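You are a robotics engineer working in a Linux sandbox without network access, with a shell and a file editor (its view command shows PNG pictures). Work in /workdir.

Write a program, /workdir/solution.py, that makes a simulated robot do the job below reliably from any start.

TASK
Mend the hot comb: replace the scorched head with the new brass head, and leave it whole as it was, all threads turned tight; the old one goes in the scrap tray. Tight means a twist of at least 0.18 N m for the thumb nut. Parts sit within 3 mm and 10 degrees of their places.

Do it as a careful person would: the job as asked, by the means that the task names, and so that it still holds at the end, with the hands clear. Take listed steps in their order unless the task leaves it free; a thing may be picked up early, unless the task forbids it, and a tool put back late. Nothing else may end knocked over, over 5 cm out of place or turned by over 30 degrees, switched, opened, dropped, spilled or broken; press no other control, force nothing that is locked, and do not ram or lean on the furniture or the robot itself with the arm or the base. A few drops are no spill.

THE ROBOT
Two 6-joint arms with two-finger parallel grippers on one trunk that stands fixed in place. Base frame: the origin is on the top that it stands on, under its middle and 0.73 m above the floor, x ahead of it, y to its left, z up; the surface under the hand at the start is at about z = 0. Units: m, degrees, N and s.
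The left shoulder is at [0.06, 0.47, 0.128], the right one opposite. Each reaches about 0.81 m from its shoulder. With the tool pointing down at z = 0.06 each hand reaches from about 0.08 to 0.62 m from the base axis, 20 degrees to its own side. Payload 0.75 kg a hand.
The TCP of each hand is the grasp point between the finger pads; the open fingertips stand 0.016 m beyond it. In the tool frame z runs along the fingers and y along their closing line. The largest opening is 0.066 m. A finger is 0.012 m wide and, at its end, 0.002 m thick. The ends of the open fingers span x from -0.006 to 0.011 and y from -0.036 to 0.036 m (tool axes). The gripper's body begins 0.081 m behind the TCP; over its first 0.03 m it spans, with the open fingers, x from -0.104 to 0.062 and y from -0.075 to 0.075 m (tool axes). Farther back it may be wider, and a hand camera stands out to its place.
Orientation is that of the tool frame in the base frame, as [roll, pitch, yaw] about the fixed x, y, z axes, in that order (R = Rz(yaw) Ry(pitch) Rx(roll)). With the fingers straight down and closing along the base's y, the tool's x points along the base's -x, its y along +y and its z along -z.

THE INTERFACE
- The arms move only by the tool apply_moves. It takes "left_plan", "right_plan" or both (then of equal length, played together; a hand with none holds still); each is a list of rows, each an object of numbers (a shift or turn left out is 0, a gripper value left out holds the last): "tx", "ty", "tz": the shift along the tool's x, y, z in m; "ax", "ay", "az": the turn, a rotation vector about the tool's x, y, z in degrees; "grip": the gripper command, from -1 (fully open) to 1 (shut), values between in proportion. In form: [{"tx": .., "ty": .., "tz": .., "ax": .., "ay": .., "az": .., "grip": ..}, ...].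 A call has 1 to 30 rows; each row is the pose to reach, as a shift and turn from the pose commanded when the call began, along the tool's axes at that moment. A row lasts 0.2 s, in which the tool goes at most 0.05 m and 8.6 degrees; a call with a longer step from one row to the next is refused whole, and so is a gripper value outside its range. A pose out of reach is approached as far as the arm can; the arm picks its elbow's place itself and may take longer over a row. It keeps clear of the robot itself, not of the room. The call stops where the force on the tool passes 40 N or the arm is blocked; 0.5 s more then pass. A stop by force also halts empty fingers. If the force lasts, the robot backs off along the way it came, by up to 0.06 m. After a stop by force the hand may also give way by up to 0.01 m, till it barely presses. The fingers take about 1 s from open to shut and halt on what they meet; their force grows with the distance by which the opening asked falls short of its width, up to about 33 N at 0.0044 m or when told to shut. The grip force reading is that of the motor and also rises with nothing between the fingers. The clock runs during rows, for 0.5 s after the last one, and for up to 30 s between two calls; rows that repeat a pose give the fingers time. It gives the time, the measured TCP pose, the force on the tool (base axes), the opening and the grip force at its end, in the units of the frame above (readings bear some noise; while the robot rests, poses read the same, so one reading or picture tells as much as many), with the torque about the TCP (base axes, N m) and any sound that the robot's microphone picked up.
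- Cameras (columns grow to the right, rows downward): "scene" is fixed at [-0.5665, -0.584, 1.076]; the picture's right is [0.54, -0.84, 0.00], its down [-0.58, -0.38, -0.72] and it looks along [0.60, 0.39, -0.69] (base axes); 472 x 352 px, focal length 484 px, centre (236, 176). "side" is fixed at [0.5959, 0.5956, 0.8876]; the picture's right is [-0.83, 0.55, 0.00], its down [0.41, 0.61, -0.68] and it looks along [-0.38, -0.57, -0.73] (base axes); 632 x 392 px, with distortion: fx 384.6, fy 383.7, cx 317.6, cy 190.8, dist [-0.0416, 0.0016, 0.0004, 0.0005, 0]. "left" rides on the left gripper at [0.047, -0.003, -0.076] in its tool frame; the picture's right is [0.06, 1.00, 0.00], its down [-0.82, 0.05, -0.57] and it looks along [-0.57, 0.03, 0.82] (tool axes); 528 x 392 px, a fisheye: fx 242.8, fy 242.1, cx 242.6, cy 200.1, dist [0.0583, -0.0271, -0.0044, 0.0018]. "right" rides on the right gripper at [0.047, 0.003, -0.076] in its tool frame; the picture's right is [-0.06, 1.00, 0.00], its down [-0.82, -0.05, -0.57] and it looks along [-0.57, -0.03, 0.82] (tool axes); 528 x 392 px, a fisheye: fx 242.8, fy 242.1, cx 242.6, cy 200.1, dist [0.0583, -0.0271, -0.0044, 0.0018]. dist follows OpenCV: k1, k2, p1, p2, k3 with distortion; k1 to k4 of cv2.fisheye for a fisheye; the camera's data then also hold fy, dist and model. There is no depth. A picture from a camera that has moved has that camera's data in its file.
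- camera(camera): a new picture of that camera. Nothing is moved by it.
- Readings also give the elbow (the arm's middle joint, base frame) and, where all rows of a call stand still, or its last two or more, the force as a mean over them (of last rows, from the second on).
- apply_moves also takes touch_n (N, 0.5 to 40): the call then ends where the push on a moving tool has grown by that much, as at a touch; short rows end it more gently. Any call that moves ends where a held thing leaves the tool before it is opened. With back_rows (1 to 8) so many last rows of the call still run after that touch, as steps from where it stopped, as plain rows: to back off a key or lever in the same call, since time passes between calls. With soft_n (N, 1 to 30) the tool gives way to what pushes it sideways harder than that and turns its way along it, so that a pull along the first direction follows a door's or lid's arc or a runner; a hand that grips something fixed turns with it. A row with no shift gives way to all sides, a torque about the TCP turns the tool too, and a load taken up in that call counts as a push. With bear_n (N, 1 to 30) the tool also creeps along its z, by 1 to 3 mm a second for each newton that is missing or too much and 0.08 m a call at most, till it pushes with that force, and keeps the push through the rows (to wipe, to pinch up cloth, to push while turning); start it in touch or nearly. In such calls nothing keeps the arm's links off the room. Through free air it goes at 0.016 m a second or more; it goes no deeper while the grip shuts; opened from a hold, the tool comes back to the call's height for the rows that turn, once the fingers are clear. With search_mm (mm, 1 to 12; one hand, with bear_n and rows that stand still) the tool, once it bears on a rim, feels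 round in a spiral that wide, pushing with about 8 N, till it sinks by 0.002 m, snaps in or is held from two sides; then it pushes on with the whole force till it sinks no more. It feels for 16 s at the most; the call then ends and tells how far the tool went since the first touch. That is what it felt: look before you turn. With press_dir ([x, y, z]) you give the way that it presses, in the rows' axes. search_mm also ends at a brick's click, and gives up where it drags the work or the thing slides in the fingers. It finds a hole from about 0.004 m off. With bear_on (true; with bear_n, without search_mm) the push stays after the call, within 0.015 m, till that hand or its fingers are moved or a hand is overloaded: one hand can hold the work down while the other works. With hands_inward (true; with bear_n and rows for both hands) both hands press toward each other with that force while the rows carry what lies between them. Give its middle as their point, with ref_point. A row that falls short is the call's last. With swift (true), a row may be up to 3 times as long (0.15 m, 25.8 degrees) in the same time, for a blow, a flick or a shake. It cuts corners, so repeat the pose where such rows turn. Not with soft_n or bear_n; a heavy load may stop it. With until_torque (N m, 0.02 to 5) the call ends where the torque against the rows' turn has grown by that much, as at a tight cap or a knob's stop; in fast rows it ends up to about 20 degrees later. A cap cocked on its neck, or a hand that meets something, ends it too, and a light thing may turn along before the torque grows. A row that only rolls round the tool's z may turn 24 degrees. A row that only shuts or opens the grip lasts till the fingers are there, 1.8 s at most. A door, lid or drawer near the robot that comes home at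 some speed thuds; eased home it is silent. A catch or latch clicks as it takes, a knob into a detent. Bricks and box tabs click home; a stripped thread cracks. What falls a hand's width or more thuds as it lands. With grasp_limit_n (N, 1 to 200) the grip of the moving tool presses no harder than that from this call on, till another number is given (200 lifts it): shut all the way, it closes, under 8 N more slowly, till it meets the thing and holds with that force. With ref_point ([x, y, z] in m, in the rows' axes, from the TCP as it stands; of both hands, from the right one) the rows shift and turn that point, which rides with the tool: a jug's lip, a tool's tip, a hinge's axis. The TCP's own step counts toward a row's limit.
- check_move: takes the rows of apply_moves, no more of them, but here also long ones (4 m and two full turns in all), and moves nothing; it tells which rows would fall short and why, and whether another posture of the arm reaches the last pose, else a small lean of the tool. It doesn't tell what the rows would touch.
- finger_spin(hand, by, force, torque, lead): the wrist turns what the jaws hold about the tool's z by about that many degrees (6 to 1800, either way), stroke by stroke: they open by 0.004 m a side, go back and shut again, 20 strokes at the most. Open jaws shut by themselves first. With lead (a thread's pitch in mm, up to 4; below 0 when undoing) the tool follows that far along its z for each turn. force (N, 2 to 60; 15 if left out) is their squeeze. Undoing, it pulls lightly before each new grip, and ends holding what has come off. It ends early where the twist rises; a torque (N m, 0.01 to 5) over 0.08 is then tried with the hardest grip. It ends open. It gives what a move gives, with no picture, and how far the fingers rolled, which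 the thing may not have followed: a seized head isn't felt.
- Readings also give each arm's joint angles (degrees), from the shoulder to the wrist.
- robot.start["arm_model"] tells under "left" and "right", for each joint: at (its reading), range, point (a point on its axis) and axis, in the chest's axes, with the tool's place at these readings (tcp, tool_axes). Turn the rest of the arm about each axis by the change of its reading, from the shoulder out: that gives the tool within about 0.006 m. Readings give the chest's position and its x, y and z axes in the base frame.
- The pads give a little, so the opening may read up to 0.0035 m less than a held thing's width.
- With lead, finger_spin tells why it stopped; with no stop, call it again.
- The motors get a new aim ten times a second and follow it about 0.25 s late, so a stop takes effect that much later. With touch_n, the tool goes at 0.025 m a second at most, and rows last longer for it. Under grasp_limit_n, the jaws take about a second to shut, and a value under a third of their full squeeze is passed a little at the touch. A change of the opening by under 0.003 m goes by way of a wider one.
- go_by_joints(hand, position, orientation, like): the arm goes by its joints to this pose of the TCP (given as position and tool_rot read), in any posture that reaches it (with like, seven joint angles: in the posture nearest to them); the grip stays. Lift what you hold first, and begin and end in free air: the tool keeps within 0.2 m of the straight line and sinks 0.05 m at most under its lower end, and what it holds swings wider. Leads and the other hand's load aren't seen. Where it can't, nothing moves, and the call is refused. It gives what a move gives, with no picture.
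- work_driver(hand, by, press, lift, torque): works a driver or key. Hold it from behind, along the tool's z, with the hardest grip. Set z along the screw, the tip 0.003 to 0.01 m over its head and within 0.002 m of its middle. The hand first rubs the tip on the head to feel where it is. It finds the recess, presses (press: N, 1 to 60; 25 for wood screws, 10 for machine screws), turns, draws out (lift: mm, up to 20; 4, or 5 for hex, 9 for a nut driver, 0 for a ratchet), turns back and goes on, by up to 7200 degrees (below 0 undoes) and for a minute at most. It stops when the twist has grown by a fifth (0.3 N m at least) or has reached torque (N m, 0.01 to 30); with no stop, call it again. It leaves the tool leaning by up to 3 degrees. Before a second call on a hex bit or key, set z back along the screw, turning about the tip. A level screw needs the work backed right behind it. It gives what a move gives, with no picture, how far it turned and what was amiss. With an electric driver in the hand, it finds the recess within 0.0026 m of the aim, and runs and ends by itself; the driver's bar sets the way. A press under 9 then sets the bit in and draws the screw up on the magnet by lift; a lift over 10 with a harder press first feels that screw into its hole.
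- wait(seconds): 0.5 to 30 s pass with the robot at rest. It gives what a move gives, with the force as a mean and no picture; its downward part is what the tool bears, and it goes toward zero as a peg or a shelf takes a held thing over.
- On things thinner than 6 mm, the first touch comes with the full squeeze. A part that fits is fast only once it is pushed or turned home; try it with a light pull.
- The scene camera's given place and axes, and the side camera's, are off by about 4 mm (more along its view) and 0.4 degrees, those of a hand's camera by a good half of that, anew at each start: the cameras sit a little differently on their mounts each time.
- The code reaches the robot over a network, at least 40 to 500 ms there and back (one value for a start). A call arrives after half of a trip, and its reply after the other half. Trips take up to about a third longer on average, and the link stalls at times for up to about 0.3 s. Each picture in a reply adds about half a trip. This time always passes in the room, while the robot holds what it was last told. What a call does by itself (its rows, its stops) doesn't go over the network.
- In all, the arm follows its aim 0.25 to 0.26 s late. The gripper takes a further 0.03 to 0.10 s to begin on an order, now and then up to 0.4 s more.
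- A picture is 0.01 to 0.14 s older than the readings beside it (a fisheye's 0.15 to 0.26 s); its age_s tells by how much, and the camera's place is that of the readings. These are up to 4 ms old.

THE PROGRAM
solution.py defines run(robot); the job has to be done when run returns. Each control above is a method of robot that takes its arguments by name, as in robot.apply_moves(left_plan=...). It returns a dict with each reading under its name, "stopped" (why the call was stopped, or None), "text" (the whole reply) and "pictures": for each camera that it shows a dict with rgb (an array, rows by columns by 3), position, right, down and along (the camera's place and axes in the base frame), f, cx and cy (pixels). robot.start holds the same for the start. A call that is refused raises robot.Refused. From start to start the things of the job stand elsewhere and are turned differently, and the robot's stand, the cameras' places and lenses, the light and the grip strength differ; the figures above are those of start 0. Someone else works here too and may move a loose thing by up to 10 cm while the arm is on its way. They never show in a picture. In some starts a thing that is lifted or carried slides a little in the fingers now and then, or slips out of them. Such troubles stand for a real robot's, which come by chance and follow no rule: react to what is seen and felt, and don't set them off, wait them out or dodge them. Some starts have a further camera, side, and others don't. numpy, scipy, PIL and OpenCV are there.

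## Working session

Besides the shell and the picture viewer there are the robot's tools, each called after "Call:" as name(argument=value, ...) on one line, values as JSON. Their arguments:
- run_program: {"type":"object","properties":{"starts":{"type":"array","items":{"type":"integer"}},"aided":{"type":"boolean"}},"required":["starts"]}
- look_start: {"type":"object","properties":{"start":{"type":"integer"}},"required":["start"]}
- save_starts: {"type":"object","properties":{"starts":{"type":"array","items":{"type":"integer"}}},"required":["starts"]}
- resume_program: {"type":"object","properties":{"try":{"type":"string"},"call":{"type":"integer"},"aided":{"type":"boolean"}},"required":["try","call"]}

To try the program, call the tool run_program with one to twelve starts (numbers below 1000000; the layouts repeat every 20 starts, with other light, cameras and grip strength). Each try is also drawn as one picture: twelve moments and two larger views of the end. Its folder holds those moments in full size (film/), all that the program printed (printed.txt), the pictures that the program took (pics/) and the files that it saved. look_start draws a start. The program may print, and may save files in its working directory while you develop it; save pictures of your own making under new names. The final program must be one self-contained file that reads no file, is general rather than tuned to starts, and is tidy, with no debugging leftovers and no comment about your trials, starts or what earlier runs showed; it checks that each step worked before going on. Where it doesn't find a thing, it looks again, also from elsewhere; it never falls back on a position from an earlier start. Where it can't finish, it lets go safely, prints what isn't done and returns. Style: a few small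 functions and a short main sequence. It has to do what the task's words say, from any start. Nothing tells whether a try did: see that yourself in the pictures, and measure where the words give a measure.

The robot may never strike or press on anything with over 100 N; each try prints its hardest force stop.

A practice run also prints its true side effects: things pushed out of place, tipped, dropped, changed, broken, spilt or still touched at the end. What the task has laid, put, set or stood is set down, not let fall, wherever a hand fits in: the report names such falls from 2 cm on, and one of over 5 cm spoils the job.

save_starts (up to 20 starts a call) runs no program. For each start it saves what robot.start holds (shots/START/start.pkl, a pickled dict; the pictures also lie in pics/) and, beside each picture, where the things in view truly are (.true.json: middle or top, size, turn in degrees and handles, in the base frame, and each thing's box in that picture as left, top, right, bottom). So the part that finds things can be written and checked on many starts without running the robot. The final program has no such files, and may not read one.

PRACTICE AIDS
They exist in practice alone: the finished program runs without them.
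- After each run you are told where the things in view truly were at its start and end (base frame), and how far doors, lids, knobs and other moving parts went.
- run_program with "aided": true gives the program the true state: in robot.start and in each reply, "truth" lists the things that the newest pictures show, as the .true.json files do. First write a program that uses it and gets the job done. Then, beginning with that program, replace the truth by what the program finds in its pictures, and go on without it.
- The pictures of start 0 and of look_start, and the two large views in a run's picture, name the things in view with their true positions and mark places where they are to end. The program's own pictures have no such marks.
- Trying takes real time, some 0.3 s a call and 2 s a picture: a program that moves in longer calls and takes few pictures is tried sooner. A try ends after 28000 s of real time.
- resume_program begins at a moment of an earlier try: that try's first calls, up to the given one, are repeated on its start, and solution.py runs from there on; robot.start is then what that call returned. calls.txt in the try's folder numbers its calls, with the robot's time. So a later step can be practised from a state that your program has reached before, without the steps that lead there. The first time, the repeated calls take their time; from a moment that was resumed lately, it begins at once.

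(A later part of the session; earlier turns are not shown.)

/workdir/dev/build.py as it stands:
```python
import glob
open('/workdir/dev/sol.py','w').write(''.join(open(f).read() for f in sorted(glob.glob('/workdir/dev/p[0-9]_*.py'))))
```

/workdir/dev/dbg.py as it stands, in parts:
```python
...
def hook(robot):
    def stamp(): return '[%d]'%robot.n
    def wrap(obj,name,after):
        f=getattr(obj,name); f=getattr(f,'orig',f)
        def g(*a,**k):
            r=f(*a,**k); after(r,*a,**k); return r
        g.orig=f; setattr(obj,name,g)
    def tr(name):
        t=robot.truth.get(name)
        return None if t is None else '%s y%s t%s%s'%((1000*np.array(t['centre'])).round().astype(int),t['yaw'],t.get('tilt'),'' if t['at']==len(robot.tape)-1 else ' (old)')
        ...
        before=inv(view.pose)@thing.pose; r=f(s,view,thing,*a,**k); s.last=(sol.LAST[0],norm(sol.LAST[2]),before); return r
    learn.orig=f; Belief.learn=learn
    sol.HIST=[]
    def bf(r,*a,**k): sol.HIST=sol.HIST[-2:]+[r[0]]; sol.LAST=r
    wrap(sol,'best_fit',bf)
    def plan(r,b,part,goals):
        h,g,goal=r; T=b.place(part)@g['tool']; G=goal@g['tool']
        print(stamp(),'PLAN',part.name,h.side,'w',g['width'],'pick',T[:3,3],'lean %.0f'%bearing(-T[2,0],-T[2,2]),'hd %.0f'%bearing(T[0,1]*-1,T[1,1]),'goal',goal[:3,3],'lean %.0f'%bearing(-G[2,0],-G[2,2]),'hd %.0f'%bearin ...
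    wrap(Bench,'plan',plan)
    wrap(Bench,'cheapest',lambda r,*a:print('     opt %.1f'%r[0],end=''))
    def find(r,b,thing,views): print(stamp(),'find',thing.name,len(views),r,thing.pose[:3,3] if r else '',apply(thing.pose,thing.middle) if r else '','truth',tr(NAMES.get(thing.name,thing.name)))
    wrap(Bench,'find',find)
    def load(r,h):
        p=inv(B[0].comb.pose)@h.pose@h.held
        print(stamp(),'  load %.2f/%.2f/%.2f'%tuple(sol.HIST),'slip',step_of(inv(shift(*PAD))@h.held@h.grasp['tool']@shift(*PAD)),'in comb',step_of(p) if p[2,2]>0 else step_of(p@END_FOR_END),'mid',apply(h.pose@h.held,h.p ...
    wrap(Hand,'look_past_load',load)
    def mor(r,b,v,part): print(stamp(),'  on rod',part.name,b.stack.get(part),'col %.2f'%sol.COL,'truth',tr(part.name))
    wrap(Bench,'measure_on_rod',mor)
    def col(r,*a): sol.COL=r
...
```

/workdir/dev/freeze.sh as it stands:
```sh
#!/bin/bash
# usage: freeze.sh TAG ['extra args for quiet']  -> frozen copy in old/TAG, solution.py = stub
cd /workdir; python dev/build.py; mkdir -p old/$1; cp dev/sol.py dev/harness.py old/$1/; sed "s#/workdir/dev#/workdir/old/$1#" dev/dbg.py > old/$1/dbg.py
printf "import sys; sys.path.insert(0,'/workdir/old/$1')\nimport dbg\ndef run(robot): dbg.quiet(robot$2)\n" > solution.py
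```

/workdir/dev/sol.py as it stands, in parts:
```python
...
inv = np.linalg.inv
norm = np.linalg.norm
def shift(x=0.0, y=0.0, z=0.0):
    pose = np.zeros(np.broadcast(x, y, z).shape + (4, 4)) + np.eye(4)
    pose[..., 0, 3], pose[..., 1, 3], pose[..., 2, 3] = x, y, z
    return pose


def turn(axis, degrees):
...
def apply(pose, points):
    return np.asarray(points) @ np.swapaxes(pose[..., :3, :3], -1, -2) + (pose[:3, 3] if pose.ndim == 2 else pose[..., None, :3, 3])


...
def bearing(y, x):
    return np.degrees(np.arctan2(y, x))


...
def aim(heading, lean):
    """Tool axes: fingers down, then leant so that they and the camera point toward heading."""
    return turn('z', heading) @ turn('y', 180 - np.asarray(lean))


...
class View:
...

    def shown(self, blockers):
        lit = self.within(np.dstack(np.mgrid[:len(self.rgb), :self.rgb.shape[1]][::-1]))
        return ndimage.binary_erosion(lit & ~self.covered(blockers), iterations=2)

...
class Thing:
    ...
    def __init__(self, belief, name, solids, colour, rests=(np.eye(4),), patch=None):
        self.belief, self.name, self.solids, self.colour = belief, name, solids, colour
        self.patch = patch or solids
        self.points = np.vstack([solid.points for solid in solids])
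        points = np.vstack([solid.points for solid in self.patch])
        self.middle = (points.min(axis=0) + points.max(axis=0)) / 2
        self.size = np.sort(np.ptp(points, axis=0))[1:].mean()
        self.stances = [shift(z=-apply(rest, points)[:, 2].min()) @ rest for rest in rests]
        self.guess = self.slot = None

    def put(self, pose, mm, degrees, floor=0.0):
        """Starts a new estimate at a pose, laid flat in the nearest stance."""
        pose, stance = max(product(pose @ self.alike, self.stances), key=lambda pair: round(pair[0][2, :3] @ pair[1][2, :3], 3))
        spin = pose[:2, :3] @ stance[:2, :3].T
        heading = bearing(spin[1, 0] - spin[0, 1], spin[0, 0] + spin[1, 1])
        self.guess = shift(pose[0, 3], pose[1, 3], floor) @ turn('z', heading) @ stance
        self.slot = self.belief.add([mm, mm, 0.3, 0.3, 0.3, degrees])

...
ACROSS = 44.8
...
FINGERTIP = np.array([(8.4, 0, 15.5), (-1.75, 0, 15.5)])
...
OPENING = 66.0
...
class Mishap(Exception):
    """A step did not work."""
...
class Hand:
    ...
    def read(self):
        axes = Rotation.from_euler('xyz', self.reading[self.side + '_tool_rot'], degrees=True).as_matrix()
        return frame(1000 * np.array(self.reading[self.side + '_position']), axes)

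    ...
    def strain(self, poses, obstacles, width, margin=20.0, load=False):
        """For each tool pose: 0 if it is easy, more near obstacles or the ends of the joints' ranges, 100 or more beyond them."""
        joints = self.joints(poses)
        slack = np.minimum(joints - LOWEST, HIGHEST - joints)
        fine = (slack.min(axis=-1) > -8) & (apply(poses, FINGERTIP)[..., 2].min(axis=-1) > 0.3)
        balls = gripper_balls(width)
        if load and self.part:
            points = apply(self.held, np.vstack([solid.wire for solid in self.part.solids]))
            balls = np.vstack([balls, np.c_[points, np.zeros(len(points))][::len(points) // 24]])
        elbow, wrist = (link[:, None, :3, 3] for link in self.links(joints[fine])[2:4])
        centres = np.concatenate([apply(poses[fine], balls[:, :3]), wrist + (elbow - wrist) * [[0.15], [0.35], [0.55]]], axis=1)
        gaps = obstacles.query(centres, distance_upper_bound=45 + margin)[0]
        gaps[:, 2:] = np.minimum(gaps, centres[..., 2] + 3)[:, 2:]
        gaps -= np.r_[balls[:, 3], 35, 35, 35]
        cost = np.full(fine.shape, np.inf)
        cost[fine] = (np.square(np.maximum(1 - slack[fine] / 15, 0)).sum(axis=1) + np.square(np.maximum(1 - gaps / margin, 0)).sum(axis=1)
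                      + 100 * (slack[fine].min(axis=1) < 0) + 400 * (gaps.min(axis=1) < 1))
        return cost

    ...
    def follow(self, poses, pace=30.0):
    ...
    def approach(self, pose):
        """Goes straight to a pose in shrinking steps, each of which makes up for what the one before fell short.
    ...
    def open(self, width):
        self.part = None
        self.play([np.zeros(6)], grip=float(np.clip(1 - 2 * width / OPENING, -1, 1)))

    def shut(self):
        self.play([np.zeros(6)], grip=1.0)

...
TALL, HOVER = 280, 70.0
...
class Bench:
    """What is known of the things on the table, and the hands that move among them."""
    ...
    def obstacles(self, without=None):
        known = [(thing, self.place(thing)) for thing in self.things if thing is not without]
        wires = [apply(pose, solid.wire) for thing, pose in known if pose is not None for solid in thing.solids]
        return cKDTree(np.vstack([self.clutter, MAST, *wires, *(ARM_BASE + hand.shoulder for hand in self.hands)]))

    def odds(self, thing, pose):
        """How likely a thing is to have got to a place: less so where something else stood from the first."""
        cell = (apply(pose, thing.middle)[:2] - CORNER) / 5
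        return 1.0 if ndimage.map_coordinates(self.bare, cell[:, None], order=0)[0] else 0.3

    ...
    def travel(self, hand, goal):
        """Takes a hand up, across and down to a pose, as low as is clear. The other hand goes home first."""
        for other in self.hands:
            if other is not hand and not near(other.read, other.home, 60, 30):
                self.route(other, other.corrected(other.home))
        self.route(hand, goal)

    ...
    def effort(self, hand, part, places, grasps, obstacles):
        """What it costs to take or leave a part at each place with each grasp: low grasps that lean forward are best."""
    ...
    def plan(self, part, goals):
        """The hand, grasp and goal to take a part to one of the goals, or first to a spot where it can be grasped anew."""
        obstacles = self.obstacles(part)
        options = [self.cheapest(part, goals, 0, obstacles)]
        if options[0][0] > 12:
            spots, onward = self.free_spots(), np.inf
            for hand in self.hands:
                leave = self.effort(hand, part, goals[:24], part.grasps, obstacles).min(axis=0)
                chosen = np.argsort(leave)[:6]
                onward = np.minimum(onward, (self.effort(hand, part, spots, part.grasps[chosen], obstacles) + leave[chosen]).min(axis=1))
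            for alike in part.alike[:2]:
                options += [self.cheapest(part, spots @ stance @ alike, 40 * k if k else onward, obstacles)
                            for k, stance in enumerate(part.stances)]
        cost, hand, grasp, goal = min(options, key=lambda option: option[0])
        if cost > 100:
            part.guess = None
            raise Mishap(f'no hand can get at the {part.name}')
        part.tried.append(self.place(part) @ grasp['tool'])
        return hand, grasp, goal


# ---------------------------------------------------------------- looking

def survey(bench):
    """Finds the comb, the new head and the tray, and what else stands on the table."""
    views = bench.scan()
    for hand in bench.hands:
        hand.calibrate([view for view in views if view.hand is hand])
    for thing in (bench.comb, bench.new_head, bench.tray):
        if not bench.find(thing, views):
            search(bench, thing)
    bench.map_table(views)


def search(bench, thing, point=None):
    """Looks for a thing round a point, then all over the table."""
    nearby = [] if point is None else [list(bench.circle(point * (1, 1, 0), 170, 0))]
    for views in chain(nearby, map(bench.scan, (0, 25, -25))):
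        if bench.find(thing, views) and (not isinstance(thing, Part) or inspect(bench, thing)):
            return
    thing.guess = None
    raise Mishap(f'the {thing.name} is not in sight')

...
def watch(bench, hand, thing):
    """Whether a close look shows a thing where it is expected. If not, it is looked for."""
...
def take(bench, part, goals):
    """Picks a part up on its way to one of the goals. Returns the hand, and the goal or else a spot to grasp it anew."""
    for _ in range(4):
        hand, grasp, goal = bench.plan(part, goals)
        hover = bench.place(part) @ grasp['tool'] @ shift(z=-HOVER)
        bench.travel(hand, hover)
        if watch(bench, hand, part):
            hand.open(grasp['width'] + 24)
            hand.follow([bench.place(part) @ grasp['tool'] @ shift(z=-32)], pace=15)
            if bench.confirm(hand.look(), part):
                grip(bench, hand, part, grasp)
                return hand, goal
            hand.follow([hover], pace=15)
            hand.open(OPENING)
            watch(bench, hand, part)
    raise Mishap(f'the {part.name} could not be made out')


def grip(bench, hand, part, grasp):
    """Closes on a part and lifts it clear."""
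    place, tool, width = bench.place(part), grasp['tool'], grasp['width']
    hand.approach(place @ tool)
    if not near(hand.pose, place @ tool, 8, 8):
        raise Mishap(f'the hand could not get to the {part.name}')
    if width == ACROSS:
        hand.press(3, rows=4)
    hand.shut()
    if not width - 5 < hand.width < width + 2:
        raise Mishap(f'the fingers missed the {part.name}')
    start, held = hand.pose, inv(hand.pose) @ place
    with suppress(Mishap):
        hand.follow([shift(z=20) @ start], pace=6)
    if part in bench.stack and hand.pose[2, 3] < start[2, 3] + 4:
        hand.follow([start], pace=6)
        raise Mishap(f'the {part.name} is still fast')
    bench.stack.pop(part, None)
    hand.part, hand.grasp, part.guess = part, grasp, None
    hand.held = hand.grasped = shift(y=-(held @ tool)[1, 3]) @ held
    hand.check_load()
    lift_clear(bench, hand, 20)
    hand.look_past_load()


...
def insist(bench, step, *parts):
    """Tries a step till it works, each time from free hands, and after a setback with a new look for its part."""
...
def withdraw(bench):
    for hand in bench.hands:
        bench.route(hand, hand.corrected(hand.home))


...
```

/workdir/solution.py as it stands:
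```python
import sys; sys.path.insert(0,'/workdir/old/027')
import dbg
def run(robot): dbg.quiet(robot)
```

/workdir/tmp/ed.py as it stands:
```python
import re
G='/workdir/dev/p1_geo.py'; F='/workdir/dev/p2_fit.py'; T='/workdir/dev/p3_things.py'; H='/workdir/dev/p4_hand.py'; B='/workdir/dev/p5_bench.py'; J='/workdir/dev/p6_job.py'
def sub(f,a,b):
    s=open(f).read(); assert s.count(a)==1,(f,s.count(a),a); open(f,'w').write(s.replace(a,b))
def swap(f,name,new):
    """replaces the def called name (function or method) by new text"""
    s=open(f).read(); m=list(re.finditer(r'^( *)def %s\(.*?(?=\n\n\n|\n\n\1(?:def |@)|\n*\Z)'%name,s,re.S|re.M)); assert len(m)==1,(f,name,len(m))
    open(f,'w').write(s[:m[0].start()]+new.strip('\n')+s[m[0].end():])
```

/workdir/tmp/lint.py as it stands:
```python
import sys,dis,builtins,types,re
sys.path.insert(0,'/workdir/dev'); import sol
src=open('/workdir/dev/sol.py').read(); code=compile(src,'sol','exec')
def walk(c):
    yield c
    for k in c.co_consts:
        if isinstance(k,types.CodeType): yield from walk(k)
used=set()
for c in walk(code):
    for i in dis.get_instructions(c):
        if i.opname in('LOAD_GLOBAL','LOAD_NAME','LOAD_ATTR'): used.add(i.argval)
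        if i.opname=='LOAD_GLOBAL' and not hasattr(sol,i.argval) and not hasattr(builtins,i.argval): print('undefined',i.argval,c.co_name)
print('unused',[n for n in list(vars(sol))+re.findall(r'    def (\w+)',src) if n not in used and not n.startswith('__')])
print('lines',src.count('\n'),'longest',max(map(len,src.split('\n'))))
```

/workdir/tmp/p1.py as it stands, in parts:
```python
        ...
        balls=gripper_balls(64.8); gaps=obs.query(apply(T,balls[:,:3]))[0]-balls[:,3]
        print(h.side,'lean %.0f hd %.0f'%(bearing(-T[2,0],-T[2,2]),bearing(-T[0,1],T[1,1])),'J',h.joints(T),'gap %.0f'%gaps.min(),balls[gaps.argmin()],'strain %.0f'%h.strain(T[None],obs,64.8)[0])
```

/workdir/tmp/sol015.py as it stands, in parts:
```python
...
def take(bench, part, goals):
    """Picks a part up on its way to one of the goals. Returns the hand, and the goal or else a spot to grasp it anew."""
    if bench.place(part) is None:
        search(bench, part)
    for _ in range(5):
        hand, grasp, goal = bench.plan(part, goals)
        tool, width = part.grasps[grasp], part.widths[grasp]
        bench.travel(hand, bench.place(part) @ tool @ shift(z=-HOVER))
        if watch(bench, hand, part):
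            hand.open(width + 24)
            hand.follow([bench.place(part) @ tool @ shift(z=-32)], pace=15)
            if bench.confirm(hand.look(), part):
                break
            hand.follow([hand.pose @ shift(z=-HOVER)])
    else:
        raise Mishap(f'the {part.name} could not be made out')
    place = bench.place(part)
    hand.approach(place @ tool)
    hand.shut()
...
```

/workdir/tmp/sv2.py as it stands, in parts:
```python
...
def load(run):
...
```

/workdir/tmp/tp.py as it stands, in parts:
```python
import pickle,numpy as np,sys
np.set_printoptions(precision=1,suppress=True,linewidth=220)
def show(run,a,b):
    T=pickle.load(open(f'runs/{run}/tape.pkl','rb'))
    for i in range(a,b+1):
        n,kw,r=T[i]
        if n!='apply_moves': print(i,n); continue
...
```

```bash
cd /workdir; grep -n -B6 -m1 "no hand can" runs/022_start125/log.txt | sed 's/     opt [0-9.inf]*//g' | cut -c1-220; for d in runs/02[24567]_start*; do grep -h "\] find" $d/log.txt | tail -n +4 | sed -E 's/.*find (\w+ \w+).*truth (\[[^]]*\]) y\S+ (t\S+).*/\1 \2 \3/' | uniq | head -3 | sed "s#^#${d:5} #"; done; cat > tmp/p2.py <<'E'
import sys,pickle
sys.path[:0]=['/workdir/dev','/workdir/tmp']
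from sol import *
np.set_printoptions(precision=1,suppress=True,linewidth=200)
P=pickle.load(open(f'/workdir/runs/027_start226/plan.pkl','rb'))
b,part,goals=pickle.loads(P[-1][1]); obs=b.obstacles(part)
for x in range(500,-1,-40):
    row=[]
    for y in range(320,-441,-40):
        places=shift(x,y,0)@turn('z',np.arange(0,360,45))@shift(0,36,0)@part.stances[1]
        free=np.array([obs.query(apply(p,part.points[::5]))[0].min()>6 for p in places])
        c=np.min([b.effort(h,part,places,part.grasps[part.grasps['width']==ACROSS],obs).min(axis=1) for h in b.hands],axis=0)
        row.append('%d/%d'%(np.sum((c>100)&free),free.sum()) if np.sum((c>100)&free) else ' . ' if free.sum() else ' # ')
    print('%4d'%x,' '.join(row))
E
python tmp/p2.py
```

```text
137-[282]   see comb 0.57 |x| 1.1 at [243.9 -83.1   0.2] yaw -100.0 dhand [-0.5  0.4  0.3  0.   0.1 -0. ]
138-[283]   press (8,) {'rows': 8} t 560.9 p [245.2 -85.2 173. ] w 17.7 F [-0.3, 1.2, 4.3] M [-0.26, 0.04, 0.08]  
139-[284]   load 0.63/0.63/0.63 slip [ 1.2 -0.3 -0.9 -0.7 -2.4 -1.2] in comb [ -1.    2.8 139.8   0.1   2.8  -1.1] mid [243.  -97.8 175.2] truth [244 -99 176] y-101.0 t179
140-[284]   see comb 0.56 |x| 1.2 at [244.  -82.8   0.2] yaw -100.0 dhand [-0.6  0.  -0.2  0.   0.1 -0. ]
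141-[285]   press (5,) {'rows': 4} t 563.8 p [245.2 -85.1 168.2] w 17.7 F [-3.7, -5.1, 14.6] M [-0.46, 0.12, 0.1]  
142-[289]   on rod brass head 135.72415908746493 col 0.56 truth [244 -98 171] y-101.0 t179
143:[289] MISHAP ('no hand can get at the heat guard',) 
022_start120 brass head [ 309 -294    7] t90
022_start125 heat guard [-173  -99    6] t0
022_start125 brass head [ 292 -175    7] t90
022_start129 brass head [ 477 -136    7] t90
022_start129 brass head [ 402 -164    7] t90
022_start132 heat guard [ 213 -415    6] t0
022_start139 brass head [ 143 -132    7] t90
022_start139 brass head [ 459 -375    7] t90
022_start139 thumb nut [ 330 -311   10] t0
024_start145 brass head [ 426 -190    7] t90
024_start145 heat guard [ -39 -162    6] t0
024_start147 heat guard [ 337 -412    6] t0
024_start147 thumb nut [  40 -153   10] t0
024_start152 heat guard [  92 -144    6] t0
024_start157 thumb nut [  44 -112   10] t0
024_start159 thumb nut [ 420 -323   10] t0
024_start159 thumb nut [ 331 -315   10] t0
025_start165 scorched head [119 150  36] t0
025_start165 brass head [ 408 -290    7] t90
025_start165 brass head [ 393 -169   23] t90
025_start169 heat guard [150 121   6] t0
025_start179 brass head [ 433 -215    7] t90
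025_start179 heat guard [ 379 -234    6] t0
027_start226 thumb nut [431  -8  10] t0
027_start226 brass head [ 76 -25   7] t90
 500 2/2 2/2 2/2 2/2 2/2 2/2 2/2 2/2 2/2 4/4 1/8 1/8  .   .   .   .   .   .   .   . 
 460 1/6 2/6 1/3 1/4 2/8 2/8 1/8 3/8 3/4 2/6  .   .   .   .   .   .   .   .   .   . 
 420 1/4 4/5 5/6 3/4 1/4 3/6  .  1/4 3/8 2/4  .   .   .   .   .   .   .   .   .   . 
 380 2/4 2/2 3/6 1/2 2/6 1/6  .  1/4 2/2 3/4 1/8  .   .   .   .   .   .   .   .   . 
 340 1/8  .  2/2  #  3/4 2/8  .   #  1/1 1/2 1/2 1/8 4/4 2/2 3/4 1/8  .   .   .   . 
 300 1/4 1/4 2/5 2/5 1/5 2/8 1/6  #   #   #  1/2 2/4 2/2  #  2/2 3/4  .   .   .   . 
 260  .   .  1/8 1/8  .   .   .  1/2 2/4  #  1/5 2/4 2/2  #  2/2 2/4  .   .   .   . 
 220  .   .   .   .   .   .   .   .   .   .   .  1/8 2/6 3/4 3/4 1/8  .   .   .  1/8
 180  .   .   .   .   .   .   .   .   .   .   .  1/8 1/4  .   .   .   .  1/8 3/4 2/2
 140  .   .   .   .   .   .   .   .   .   .   .   .  2/6  .   .   .   .  2/2  #   # 
 100 1/8  .   .   .   .   .   .  1/8 1/8 1/8  .   .  2/4  .   .   .  1/8  #   #   # 
  60 2/8  .   .   .   .   .  1/8 2/2 2/2 2/2 1/8  .   .   .   .   .  1/8  #   #   # 
  20 4/8 3/8 1/8  .   .   .  4/4  #   #   #  3/4  .   .   .   .   .  1/8  #   #   # 
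```

```bash
cd /workdir/tmp; cat > e14.py <<'E'
from ed import *
sub(B,'''        """The hand, grasp and goal to take a part to one of the goals, or first to a spot where it can be grasped anew."""''',
'''        """The hand, grasp and goal to take a part to one of the goals, or first to a spot where it can be grasped anew; or None."""''')
sub(B,'''        if cost > 100:
            part.guess = None
            raise Mishap(f'no hand can get at the {part.name}')
        part.tried.append(self.place(part) @ grasp['tool'])
        return hand, grasp, goal
''','''        if cost > 100:
            return None
        part.tried.append(self.place(part) @ grasp['tool'])
        return hand, grasp, goal

    def plan_shove(self, part):
        """The hand, the pose of its shut fingers behind a part, and the shift that pushes the part to where it is easy to grasp."""
        place, everything, obstacles = self.place(part), self.obstacles(), self.obstacles(part)
        points, middle = apply(place, part.wire), apply(place, part.middle) * (1, 1, 0)
        tools = shift(z=5) @ aim(*np.mgrid[0:360:30, -40:41:20].reshape(2, -1)) @ shift(*-FINGERTIP.mean(axis=0))
        options = [(np.inf, None, None, None)]
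        for way, distance in product(turn('z', np.arange(0, 360, 20))[:, :3, 0], (50, 90)):
            path = shift(*np.outer(way, np.linspace(0, distance, 5)))
            gaps = obstacles.query(apply(path, points))[0].min(axis=1)
            if gaps.min() < min(gaps[0] - 1, 12):
                continue
            then = min(40, *(self.effort(hand, part, path[-1:] @ place, part.grasps, obstacles).min() for hand in self.hands))
            starts = shift(*middle + way * (np.min((points - middle) @ way) - 12)) @ tools
            for hand in self.hands:
                costs = hand.strain(starts, everything, 0) + hand.strain(starts @ shift(z=-HOVER), everything, OPENING)
                costs += hand.strain(path[:, None] @ starts, obstacles, 0).mean(axis=0) + then - min(gaps[-1], 60) / 10
                options.append((costs.min(), hand, starts[costs.argmin()], way * (distance + 12)))
        cost, *best = min(options, key=lambda option: option[0])
        if cost > 60 or part in self.stack:
            part.guess = None
            raise Mishap(f'no hand can get at the {part.name}')
        return best
''')
sub(T,"""        self.points = np.vstack([solid.points for solid in solids])
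""","""        self.points, self.wire = np.vstack([solid.points for solid in solids]), np.vstack([solid.wire for solid in solids])
""")
sub(H,"apply(self.held, np.vstack([solid.wire for solid in self.part.solids]))","apply(self.held, self.part.wire)")
sub(B,"""        wires = [apply(pose, solid.wire) for thing, pose in known if pose is not None for solid in thing.solids]""",
"""        wires = [apply(pose, thing.wire) for thing, pose in known if pose is not None]""")
sub(J,"""    for _ in range(4):
        hand, grasp, goal = bench.plan(part, goals)
        hover""","""    for _ in range(5):
        plan = bench.plan(part, goals)
        if not plan:
            shove(bench, part)
            continue
        hand, grasp, goal = plan
        hover""")
sub(J,'''def grip(bench, hand, part, grasp):''','''def shove(bench, part):
    """Pushes a part that no grasp can get at into free room, and looks where it has got to."""
    hand, start, way = bench.plan_shove(part)
    behind = inv(part.pose) @ start
    bench.travel(hand, start @ shift(z=-HOVER))
    if watch(bench, hand, part):
        start = part.pose @ behind
        hand.shut()
        hand.approach(start)
        hand.follow([shift(*way) @ start], pace=5)
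        hand.follow([shift(*0.9 * way) @ start @ shift(z=-back) for back in (10, HOVER)], pace=12)
        hand.open(OPENING)
        part.put(shift(*way) @ part.pose, 20, 30)
        search(bench, part, apply(part.pose, part.middle))


def grip(bench, hand, part, grasp):''')
E
python e14.py; cd ..; python dev/build.py; python tmp/lint.py; cat > tmp/p3.py <<'E'
import sys,pickle,time
sys.path[:0]=['/workdir/dev','/workdir/tmp']
from sol import *
np.set_printoptions(precision=0,suppress=True,linewidth=200)
P=pickle.load(open(f'/workdir/runs/027_start226/plan.pkl','rb'))
b,part,goals=pickle.loads(P[-1][1]); obs=b.obstacles(part)
for t in b.things: t.wire=np.vstack([s.wire for s in t.solids])
def show():
    p=part.pose; t0=time.time()
    try: h,s,w=b.plan_shove(part)
    except Mishap: print(apply(p,part.middle),'NONE'); return
    m=shift(*w*(1-12/norm(w)))@p; e=min(b.effort(k,part,m[None],part.grasps,obs).min() for k in b.hands)
    print(apply(p,part.middle),'teeth',p[:2,0]*10,h.side,'start',apply(s,FINGERTIP.mean(0)),'lean %.0f hd %.0f'%(bearing(-s[2,0],-s[2,2]),bearing(-s[0,1],s[1,1])),'way',w,'then %.0f'%e,'%.1fs'%(time.time()-t0),flush=True)
show()
rng=np.random.default_rng(1); k=0
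while k<24:
    p=shift(rng.uniform(0,450),rng.uniform(-400,150),0)@turn('z',rng.uniform(0,360))@shift(0,36,0)@part.stances[1]
    if obs.query(apply(p,part.wire))[0].min()<3 or norm(p[:2,3]-(60,-470))<130 or norm(p[:2,3])<40: continue
    if min(b.effort(h,part,p[None],part.grasps,obs).min() for h in b.hands)<100: continue
    part.put(p,1,1); show(); k+=1
E
sed -i 's/^b,part,goals=pickle.loads(P\[-1\]\[1\]); obs=b.obstacles(part)/b,part,goals=pickle.loads(P[-1][1])/; s/^def show/obs=b.obstacles(part)\ndef show/' tmp/p3.py; timeout 400 python tmp/p3.py
```

```text
unused ['run', 'across', 'tool', 'height', 'cost', 'sunk', 'centre', 'places']
lines 1377 longest 149
[ 73. -23.   6.] teeth [-9.  4.] right start [ 31. -58.   5.] lean 40 hd 120 way [78. 66.  0.] then 2 2.4s
[61. 39.  6.] teeth [-4. -9.] right start [ 70. -11.   5.] lean 40 hd 150 way [-18. 100.   0.] then 2 2.3s
[ 229. -273.    6.] teeth [7. 7.] right start [ 202. -227.    5.] lean 20 hd -60 way [ 51. -88.   0.] then 1 0.8s
[ 188. -194.    6.] teeth [-10.   1.] right start [ 197. -146.    5.] lean -20 hd 90 way [ -18. -100.    0.] then 2 0.4s
[ 185. -383.    6.] teeth [9. 5.] right start [ 194. -435.    5.] lean -40 hd -30 way [-18. 100.   0.] then 1 0.8s
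[ 156. -378.    6.] teeth [-6. -8.] right start [ 166. -431.    5.] lean -40 hd -0 way [-18. 100.   0.] then 1 0.7s
[ 227. -150.    6.] teeth [ 7. -7.] right start [ 236. -200.    5.] lean 40 hd -0 way [-11.  61.   0.] then 2 0.6s
[ 149. -365.    6.] teeth [-6. -8.] right start [  99. -347.    5.] lean -40 hd 120 way [ 96. -35.   0.] then 1 0.8s
[  35. -337.    6.] teeth [  0. -10.] right start [  -6. -372.    5.] lean -40 hd 150 way [78. 66.  0.] then 1 0.8s
[450.  62.   6.] teeth [10.  1.] left start [495.  46.   5.] lean 40 hd -0 way [-58.  21.   0.] then 2 0.8s
[  22. -339.    6.] teeth [ 3. -9.] right start [ -19. -373.    5.] lean -40 hd 150 way [78. 66.  0.] then 2 0.7s
[459.  87.   6.] teeth [10. -0.] left start [501. 102.   5.] lean 40 hd -0 way [-58. -21.   0.] then 2 0.8s
[ 316. -142.    6.] teeth [-4. -9.] right start [ 262. -142.    5.] lean -40 hd 150 way [102.   0.   0.] then 2 0.3s
[272. 142.   6.] teeth [-8. -6.] left start [324. 142.   5.] lean 0 hd -90 way [-102.    0.    0.] then 2 1.1s
[ 232. -137.    6.] teeth [10. -2.] right start [ 242. -190.    5.] lean 40 hd -0 way [-11.  61.   0.] then 2 0.7s
[ 326. -152.    6.] teeth [-9. -4.] right start [ 277. -134.    5.] lean 20 hd -90 way [ 96. -35.   0.] then 2 0.5s
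[86.  4.  6.] teeth [10.  0.] right start [ 59. -43.   5.] lean 40 hd 120 way [51. 88.  0.] then 2 2.6s
[ 359. -170.    6.] teeth [ 9. -3.] right start [ 324. -140.    5.] lean 0 hd 60 way [ 78. -66.   0.] then 2 0.6s
[ 278. -275.    6.] teeth [-5.  8.] right start [ 229. -258.    5.] lean 0 hd -90 way [ 96. -35.   0.] then 2 0.7s
[ 352. -200.    6.] teeth [-9.  3.] right start [ 343. -146.    5.] lean -20 hd 60 way [  18. -100.    0.] then 2 0.6s
[363. 121.   6.] teeth [5. 8.] left start [417. 121.   5.] lean 0 hd -60 way [-102.    0.    0.] then 2 0.9s
[39. 74.  6.] teeth [-8. -6.] left start [64. 30.  5.] lean 40 hd 180 way [-51.  88.   0.] then 2 2.0s
[ 22. -75.   6.] teeth [-6.  8.] right start [ 49. -29.   5.] lean -40 hd -0 way [-51. -88.   0.] then 2 1.4s
[352. 117.   6.] teeth [5. 8.] left start [407. 117.   5.] lean 0 hd -60 way [-102.    0.    0.] then 2 0.8s
[ 55. -59.   6.] teeth [-10.  -1.] right start [ 16. -73.   5.] lean -20 hd -60 way [96. 35.  0.] then 2 2.0s
```

```bash
cd /workdir/tmp; cat > e15.py <<'E'
from ed import *
sub(B,"""            then = min(40, *(self.effort(hand, part, path[-1:] @ place, part.grasps, obstacles).min() for hand in self.hands))
""","""            then = min(40, *(self.effort(hand, part, path[-1:] @ place, part.grasps, obstacles).min() for hand in self.hands))
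            then += distance / 20 - min(gaps[-1], 60) / 10 + 10 * (1 - self.odds(part, path[-1] @ place))
""")
sub(B," + then - min(gaps[-1], 60) / 10\n"," + then\n")
sub('/workdir/dev/dbg.py',"        h,g,goal=r; T=","        if r is None: print(stamp(),'NO PLAN',part.name); return\n        h,g,goal=r; T=")
sub('/workdir/dev/dbg.py',"    wrap(Bench,'plan',plan)\n","    wrap(Bench,'plan',plan)\n    wrap(Bench,'plan_shove',lambda r,b,part:print(stamp(),'SHOVE',part.name,r[0].side,r[1][:3,3],'lean %.0f'%bearing(-r[1][2,0],-r[1][2,2]),'hd %.0f'%bearing(-r[1][0,1],r[1][1,1]),r[2],'truth',tr(part.name)))\n")
E
python e15.py; cd ..; cat >> dev/dbg.py <<'E'

def exp_shove(robot):
    import pickle
    b=Bench(robot); old=pickle.loads(pickle.load(open('/workdir/runs/027_start226/plan.pkl','rb'))[-1][1])[0]
    b.__dict__.update(old.__dict__)
    for t in b.things: t.wire=np.vstack([s.wire for s in t.solids])
    for h in b.hands: h.robot=robot
    insist(b,put_on,b.new_head)
    insist(b,shove,b.guard); insist(b,put_on,b.guard)
    insist(b,shove,b.nut); insist(b,tighten,b.nut); withdraw(b); print('mended?')
E
dev/freeze.sh 028 ",'/workdir/runs/027_start226/tape.pkl',0,dbg.exp_shove"; cat solution.py; sed -n '272,279p' runs/027_start226/calls.txt | cut -c1-150; python tmp/tp.py 027_start226 272 277 | cut -c1-120
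```

```text
import sys; sys.path.insert(0,'/workdir/old/028')
import dbg
def run(robot): dbg.quiet(robot,'/workdir/runs/027_start226/tape.pkl',0,dbg.exp_shove)
272 649.5 s camera
273 655.0 s apply_moves
274 658.7 s apply_moves
275 659.0 s camera
276 665.0 s apply_moves
277 669.1 s apply_moves
278 672.4 s apply_moves
279 672.7 s camera
272 camera
273 r 16 [-95.7 -19.2 -71.5 -19.1  10.5 -41.4]   -> [ 94.4 -22.5 209.6] [-178.0, 20.0, -35.9] J [ 78.   10.1  82.9  17.7
274 r 15 [ 44.9 -31.7 109.3 -23.  -10.  -49.4]   -> [118.4   6.2  97. ] [-177.8, 29.3, 19.1] J [  73.    37.4   63.9   2
275 camera
276 r 16 [ 21.3  12.8 -66.    8.4  21.2  66.1]   -> [171.8   5.  125.7] [169.9, 0.0, -47.8] J [ 74.6  34.2  59.7   5.4  
277 r 16 [  36.   -22.3 -101.5   24.8   -4.4   74.7]   -> [225.9   7.1 223.1] [-166.7, 7.7, -121.7] J [ 76.7  28.9  50.7
```

Call:
resume_program(try="runs/027_start226", call=275, aided=true)

```text
start 226: the program ran to its end; ended at 1329 s after 318 calls; force stops 0; side effects: none; picture: runs/028_start226/film.png
truly, at the start (base frame, m): brass head middle [0.362, -0.064, 0.036], turned 76.0 degrees; heat guard middle [0.314, -0.027, 0.213], turned -100.0 degrees; thumb nut middle [0.317, -0.015, 0.229], turned -100.0 degrees; scorched head middle [0.314, -0.028, 0.171], turned -100.0 degrees; scrap top [0.372, 0.23, 0.004], turned -100.0 degrees; black hair swatch middle [0.333, 0.41, 0.009], turned 176.0 degrees; scrap tray middle [0.372, 0.23, 0.013], turned -100.0 degrees; peg block middle [0.283, -0.201, 0.017], turned -100.0 degrees
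truly, at the end (base frame, m): brass head middle [0.315, -0.028, 0.171], turned -100.0 degrees; heat guard middle [0.314, -0.027, 0.213], turned -102.0 degrees; thumb nut middle [0.317, -0.015, 0.229], turned 164.0 degrees; scorched head middle [0.374, 0.227, 0.04], turned -70.0 degrees; scrap top [0.372, 0.23, 0.004], turned -100.0 degrees; black hair swatch middle [0.333, 0.41, 0.009], turned 176.0 degrees; scrap tray middle [0.372, 0.23, 0.013], turned -100.0 degrees; peg block middle [0.283, -0.201, 0.017], turned -100.0 degrees
mended?
```

```bash
cd /workdir; sed 's/     opt [0-9.inf]*//g; s/np.float64//' runs/028_start226/log.txt | grep -A7 -E "SHOVE" | cut -c1-200; grep -E "PLAN|search_mm|on rod|roll \(4" runs/028_start226/log.txt | sed 's/     opt [0-9.inf]*//g' | cut -c1-170
```

```text
[0] SHOVE brass head right [ 35.1 -64.1  19. ] lean 40 hd 120 [78.1 65.6  0. ] truth [362 -64  36] y76.0 t0
[3]   see brass head 0.77 |x| 0.5 at [ 69.4 -60.3   9.2] yaw 156.2 dhand [ 1.4  0.1  0.3 -0.1  0.  -0.1]
[4]   shut ()  t 671.8 p [  57.7 -101.4   78.3] w 0.0 F [-0.7, -2.1, -0.7] M [0.13, -0.12, -0.19]  
[8]   approach [-0.7 -1.1 -1.1  0.2 -0.2 -0. ]  t 677.7 p [ 35.2 -62.9  20.3] w 0.0 F [0.8, -5.9, 4.0] M [0.0, 0.1, 0.05]  
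[21] find brass head 2 True [138.4   5.4   9.2] [150.3  41.8   6.4] truth [146  36   7] y142.0 t90
[27]   see brass head 0.64 |x| 0.4 at [138.4   5.1   9.3] yaw 142.8 dhand [-0.9  0.8 -0.7 -0.1  0.8 -0.2]
[27]   see brass head 0.89 |x| 2.5 at [136.6   3.5   9.2] yaw 142.5 dhand [ 3.8 -1.9 -0.3 -0.3 -0.8  0.3]
[27] PLAN brass head left w 44.8 pick [148.   40.1  18. ] lean -30 hd 52 goal [220. 170.   0.] lean 60 hd -98 DETOUR
--
[111] SHOVE heat guard right [ 173.8 -164.1   18.4] lean -20 hd 30 [-62.   0.   0.] truth [ 141 -168    6] y-61.0 t0
[116]   see heat guard 0.77 |x| 1.8 at [ 133.8 -155.3    0.1] yaw -60.9 dhand [-2.1  2.1  1.9  0.   0.1  0.5]
[117]   shut ()  t 914.8 p [ 194.7 -151.6   82.9] w 0.0 F [0.3, 0.0, 2.4] M [-0.15, 0.14, 0.04]  
[121]   approach [ 0.1  0.8  0.5 -0.1 -0.  -0.2]  t 920.5 p [ 174.1 -161.2   18.1] w 0.0 F [1.3, -0.1, 2.4] M [-0.2, 0.11, 0.07]  
[129] find heat guard 2 True [  88.1 -153.1    0. ] [  88.  -165.7    6. ] truth [  89 -166    6] y-90.0 t0
[136]   see heat guard 0.87 |x| 0.6 at [  87.3 -154.2    0. ] yaw -89.5 dhand [ 0.8 -0.6  0.5  0.2  0.1  0.7]
[136]   see heat guard 0.91 |x| 0.5 at [  87.6 -154.4    0. ] yaw -89.7 dhand [-0.1  0.5 -0.1 -0.1 -0.  -0.3]
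[136] PLAN heat guard right w 26.5 pick [  87.6 -155.    20. ] lean 20 hd 90 goal [316.  -11.4 207.2] lean 20 hd 80 direct
--
[180] SHOVE thumb nut right [424.4 -39.   19. ] lean 40 hd 90 [10.8 61.1  0. ] truth [431  -8  10] y-150.0 t0
[182]   see thumb nut 0.49 |x| 0.4 at [429.3  -6.1  -0. ] yaw -136.6 dhand [-0.9 -0.3 -0.4 -0.  -0.  -0.1]
[183]   shut ()  t 1051.3 p [426.7 -81.3  86.7] w 0.0 F [-1.3, -1.4, 0.8] M [0.04, -0.03, -0.05]  
[187]   approach [-0.3 -1.1  0.3  0.3 -0.1  0.1]  t 1057.2 p [425.9 -37.6  19. ] w 0.0 F [-2.4, -2.6, 3.4] M [-0.02, -0.18, -0.1]  
[199] find thumb nut 2 True [412.2  12.6  20. ] [412.2  12.6  10. ] truth [413  11  10] y-136.0 t0
[206]   see thumb nut 0.81 |x| 0.4 at [411.4  12.1  20. ] yaw -149.5 dhand [ 1.1 -0.3 -0.8  0.1 -0.1 -2. ]
[206]   see thumb nut 0.58 |x| 0.7 at [412.   12.4  20. ] yaw -150.2 dhand [-0.6  0.1  0.9 -0.1  0.1  0.6]
[206] PLAN thumb nut left w 26.0 pick [412.   15.   21.2] lean 30 hd -90 goal [316.  -11.5 219.2] lean 30 hd -100 direct
[0] NO PLAN brass head
[27] PLAN brass head left w 44.8 pick [148.   40.1  18. ] lean -30 hd 52 goal [220. 170.   0.] lean 60 hd -98 DETOUR
[58] PLAN brass head left w 18.5 pick [214.4 168.2  32.5] lean 40 hd -12 goal [315.7 -11.4 135.3] lean 40 hd -100 direct
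[111]   on rod brass head 135.58315666681466 col 0.48 truth [315 -28 171] y-100.0 t180
[136] PLAN heat guard right w 26.5 pick [  87.6 -155.    20. ] lean 20 hd 90 goal [316.  -11.4 207.2] lean 20 hd 80 direct
[174]   press (7,) {'search_mm': 4} t 1033.1 p [312.9 -10.2 230.2] w 25.2 F [1.7, 4.6, 3.2] M [-0.22, 0.21, 0.02] stopped in row 6 (right hand): it sank and bears again, 
[180]   on rod heat guard 209.35533874984264 col 0.82 truth [314 -27 213] y-101.0 t0
[206] PLAN thumb nut left w 26.0 pick [412.   15.   21.2] lean 30 hd -90 goal [316.  -11.5 219.2] lean 30 hd -100 direct
[245]   press (7,) {'search_mm': 4} t 1178.0 p [316.5  -8.2 246.6] w 25.9 F [-5.5, 6.0, -7.5] M [-0.28, -0.1, 0.11] stopped in row 6 (left hand): it sank and bears again,
[251]   on rod thumb nut 227.39479273316442 col 0.89 truth [317 -15 235] y-144.0 t0
[306]   roll (4,)  t 1307.9 p [315.3 -12.6 243.9] w 24.2 F [-5.2, -11.6, -4.5] M [0.18, -0.04, 0.21]  
[307]   roll (4,)  t 1308.9 p [315.4 -12.5 243.9] w 24.2 F [7.3, 13.0, 10.9] M [-0.41, 0.55, 0.34]  
[308]   roll (4,)  t 1309.9 p [315.5 -12.7 243.9] w 24.2 F [5.9, 8.7, 11.7] M [-0.38, 0.4, 0.38]  
[309]   roll (4,)  t 1310.9 p [315.4 -12.8 243.8] w 24.2 F [-0.6, -2.0, -0.3] M [-0.1, 0.14, 0.36]  
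[310]   roll (4,)  t 1312.0 p [315.5 -12.9 243.8] w 24.2 F [-3.7, -11.0, -3.5] M [0.02, 0.12, 0.42]  
[315]   on rod thumb nut 220.46740790720332 col 0.65 truth [317 -15 229] y164.0 t0
```

```bash
cd /workdir; python - <<'E'
import re,glob,numpy as np
R={}
for d in sorted(glob.glob('runs/02[4567]_start*')):
    L=open(d+'/log.txt').read().split('\n')
    for a,b in zip(L,L[1:]):
        m=re.search(r'see (\w+ \w+) (\S+) \|x\| (\S+)',b)
        if m and 'press (4,)' in a: R.setdefault(m[1],[]).append((float(m[2]),float(m[3]),d[5:]))
for k,v in R.items(): print(k,len(v),sorted(v)[:6],'median',np.median([x[0] for x in v]))
E
```

```text
thumb nut 47 [(0.53, 1.2, '025_start164'), (0.56, 0.5, '026_start199'), (0.56, 0.6, '025_start169'), (0.56, 0.6, '027_start198'), (0.56, 1.2, '025_start165'), (0.57, 0.4, '024_start151')] median 0.61
heat guard 47 [(0.55, 0.4, '025_start176'), (0.62, 1.2, '026_start196'), (0.65, 1.2, '027_start186'), (0.66, 0.7, '026_start165'), (0.66, 1.5, '024_start154'), (0.68, 0.7, '025_start179')] median 0.76
scorched head 47 [(0.6, 1.3, '025_start164'), (0.64, 1.4, '027_start182'), (0.65, 0.6, '025_start168'), (0.66, 0.6, '024_start147'), (0.67, 0.7, '024_start153'), (0.68, 0.7, '026_start185')] median 0.92
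brass head 28 [(0.67, 1.3, '025_start176'), (0.69, 1.4, '025_start179'), (0.72, 1.0, '025_start166'), (0.72, 1.4, '026_start196'), (0.73, 1.4, '025_start175'), (0.74, 1.0, '027_start206')] median 0.825
```

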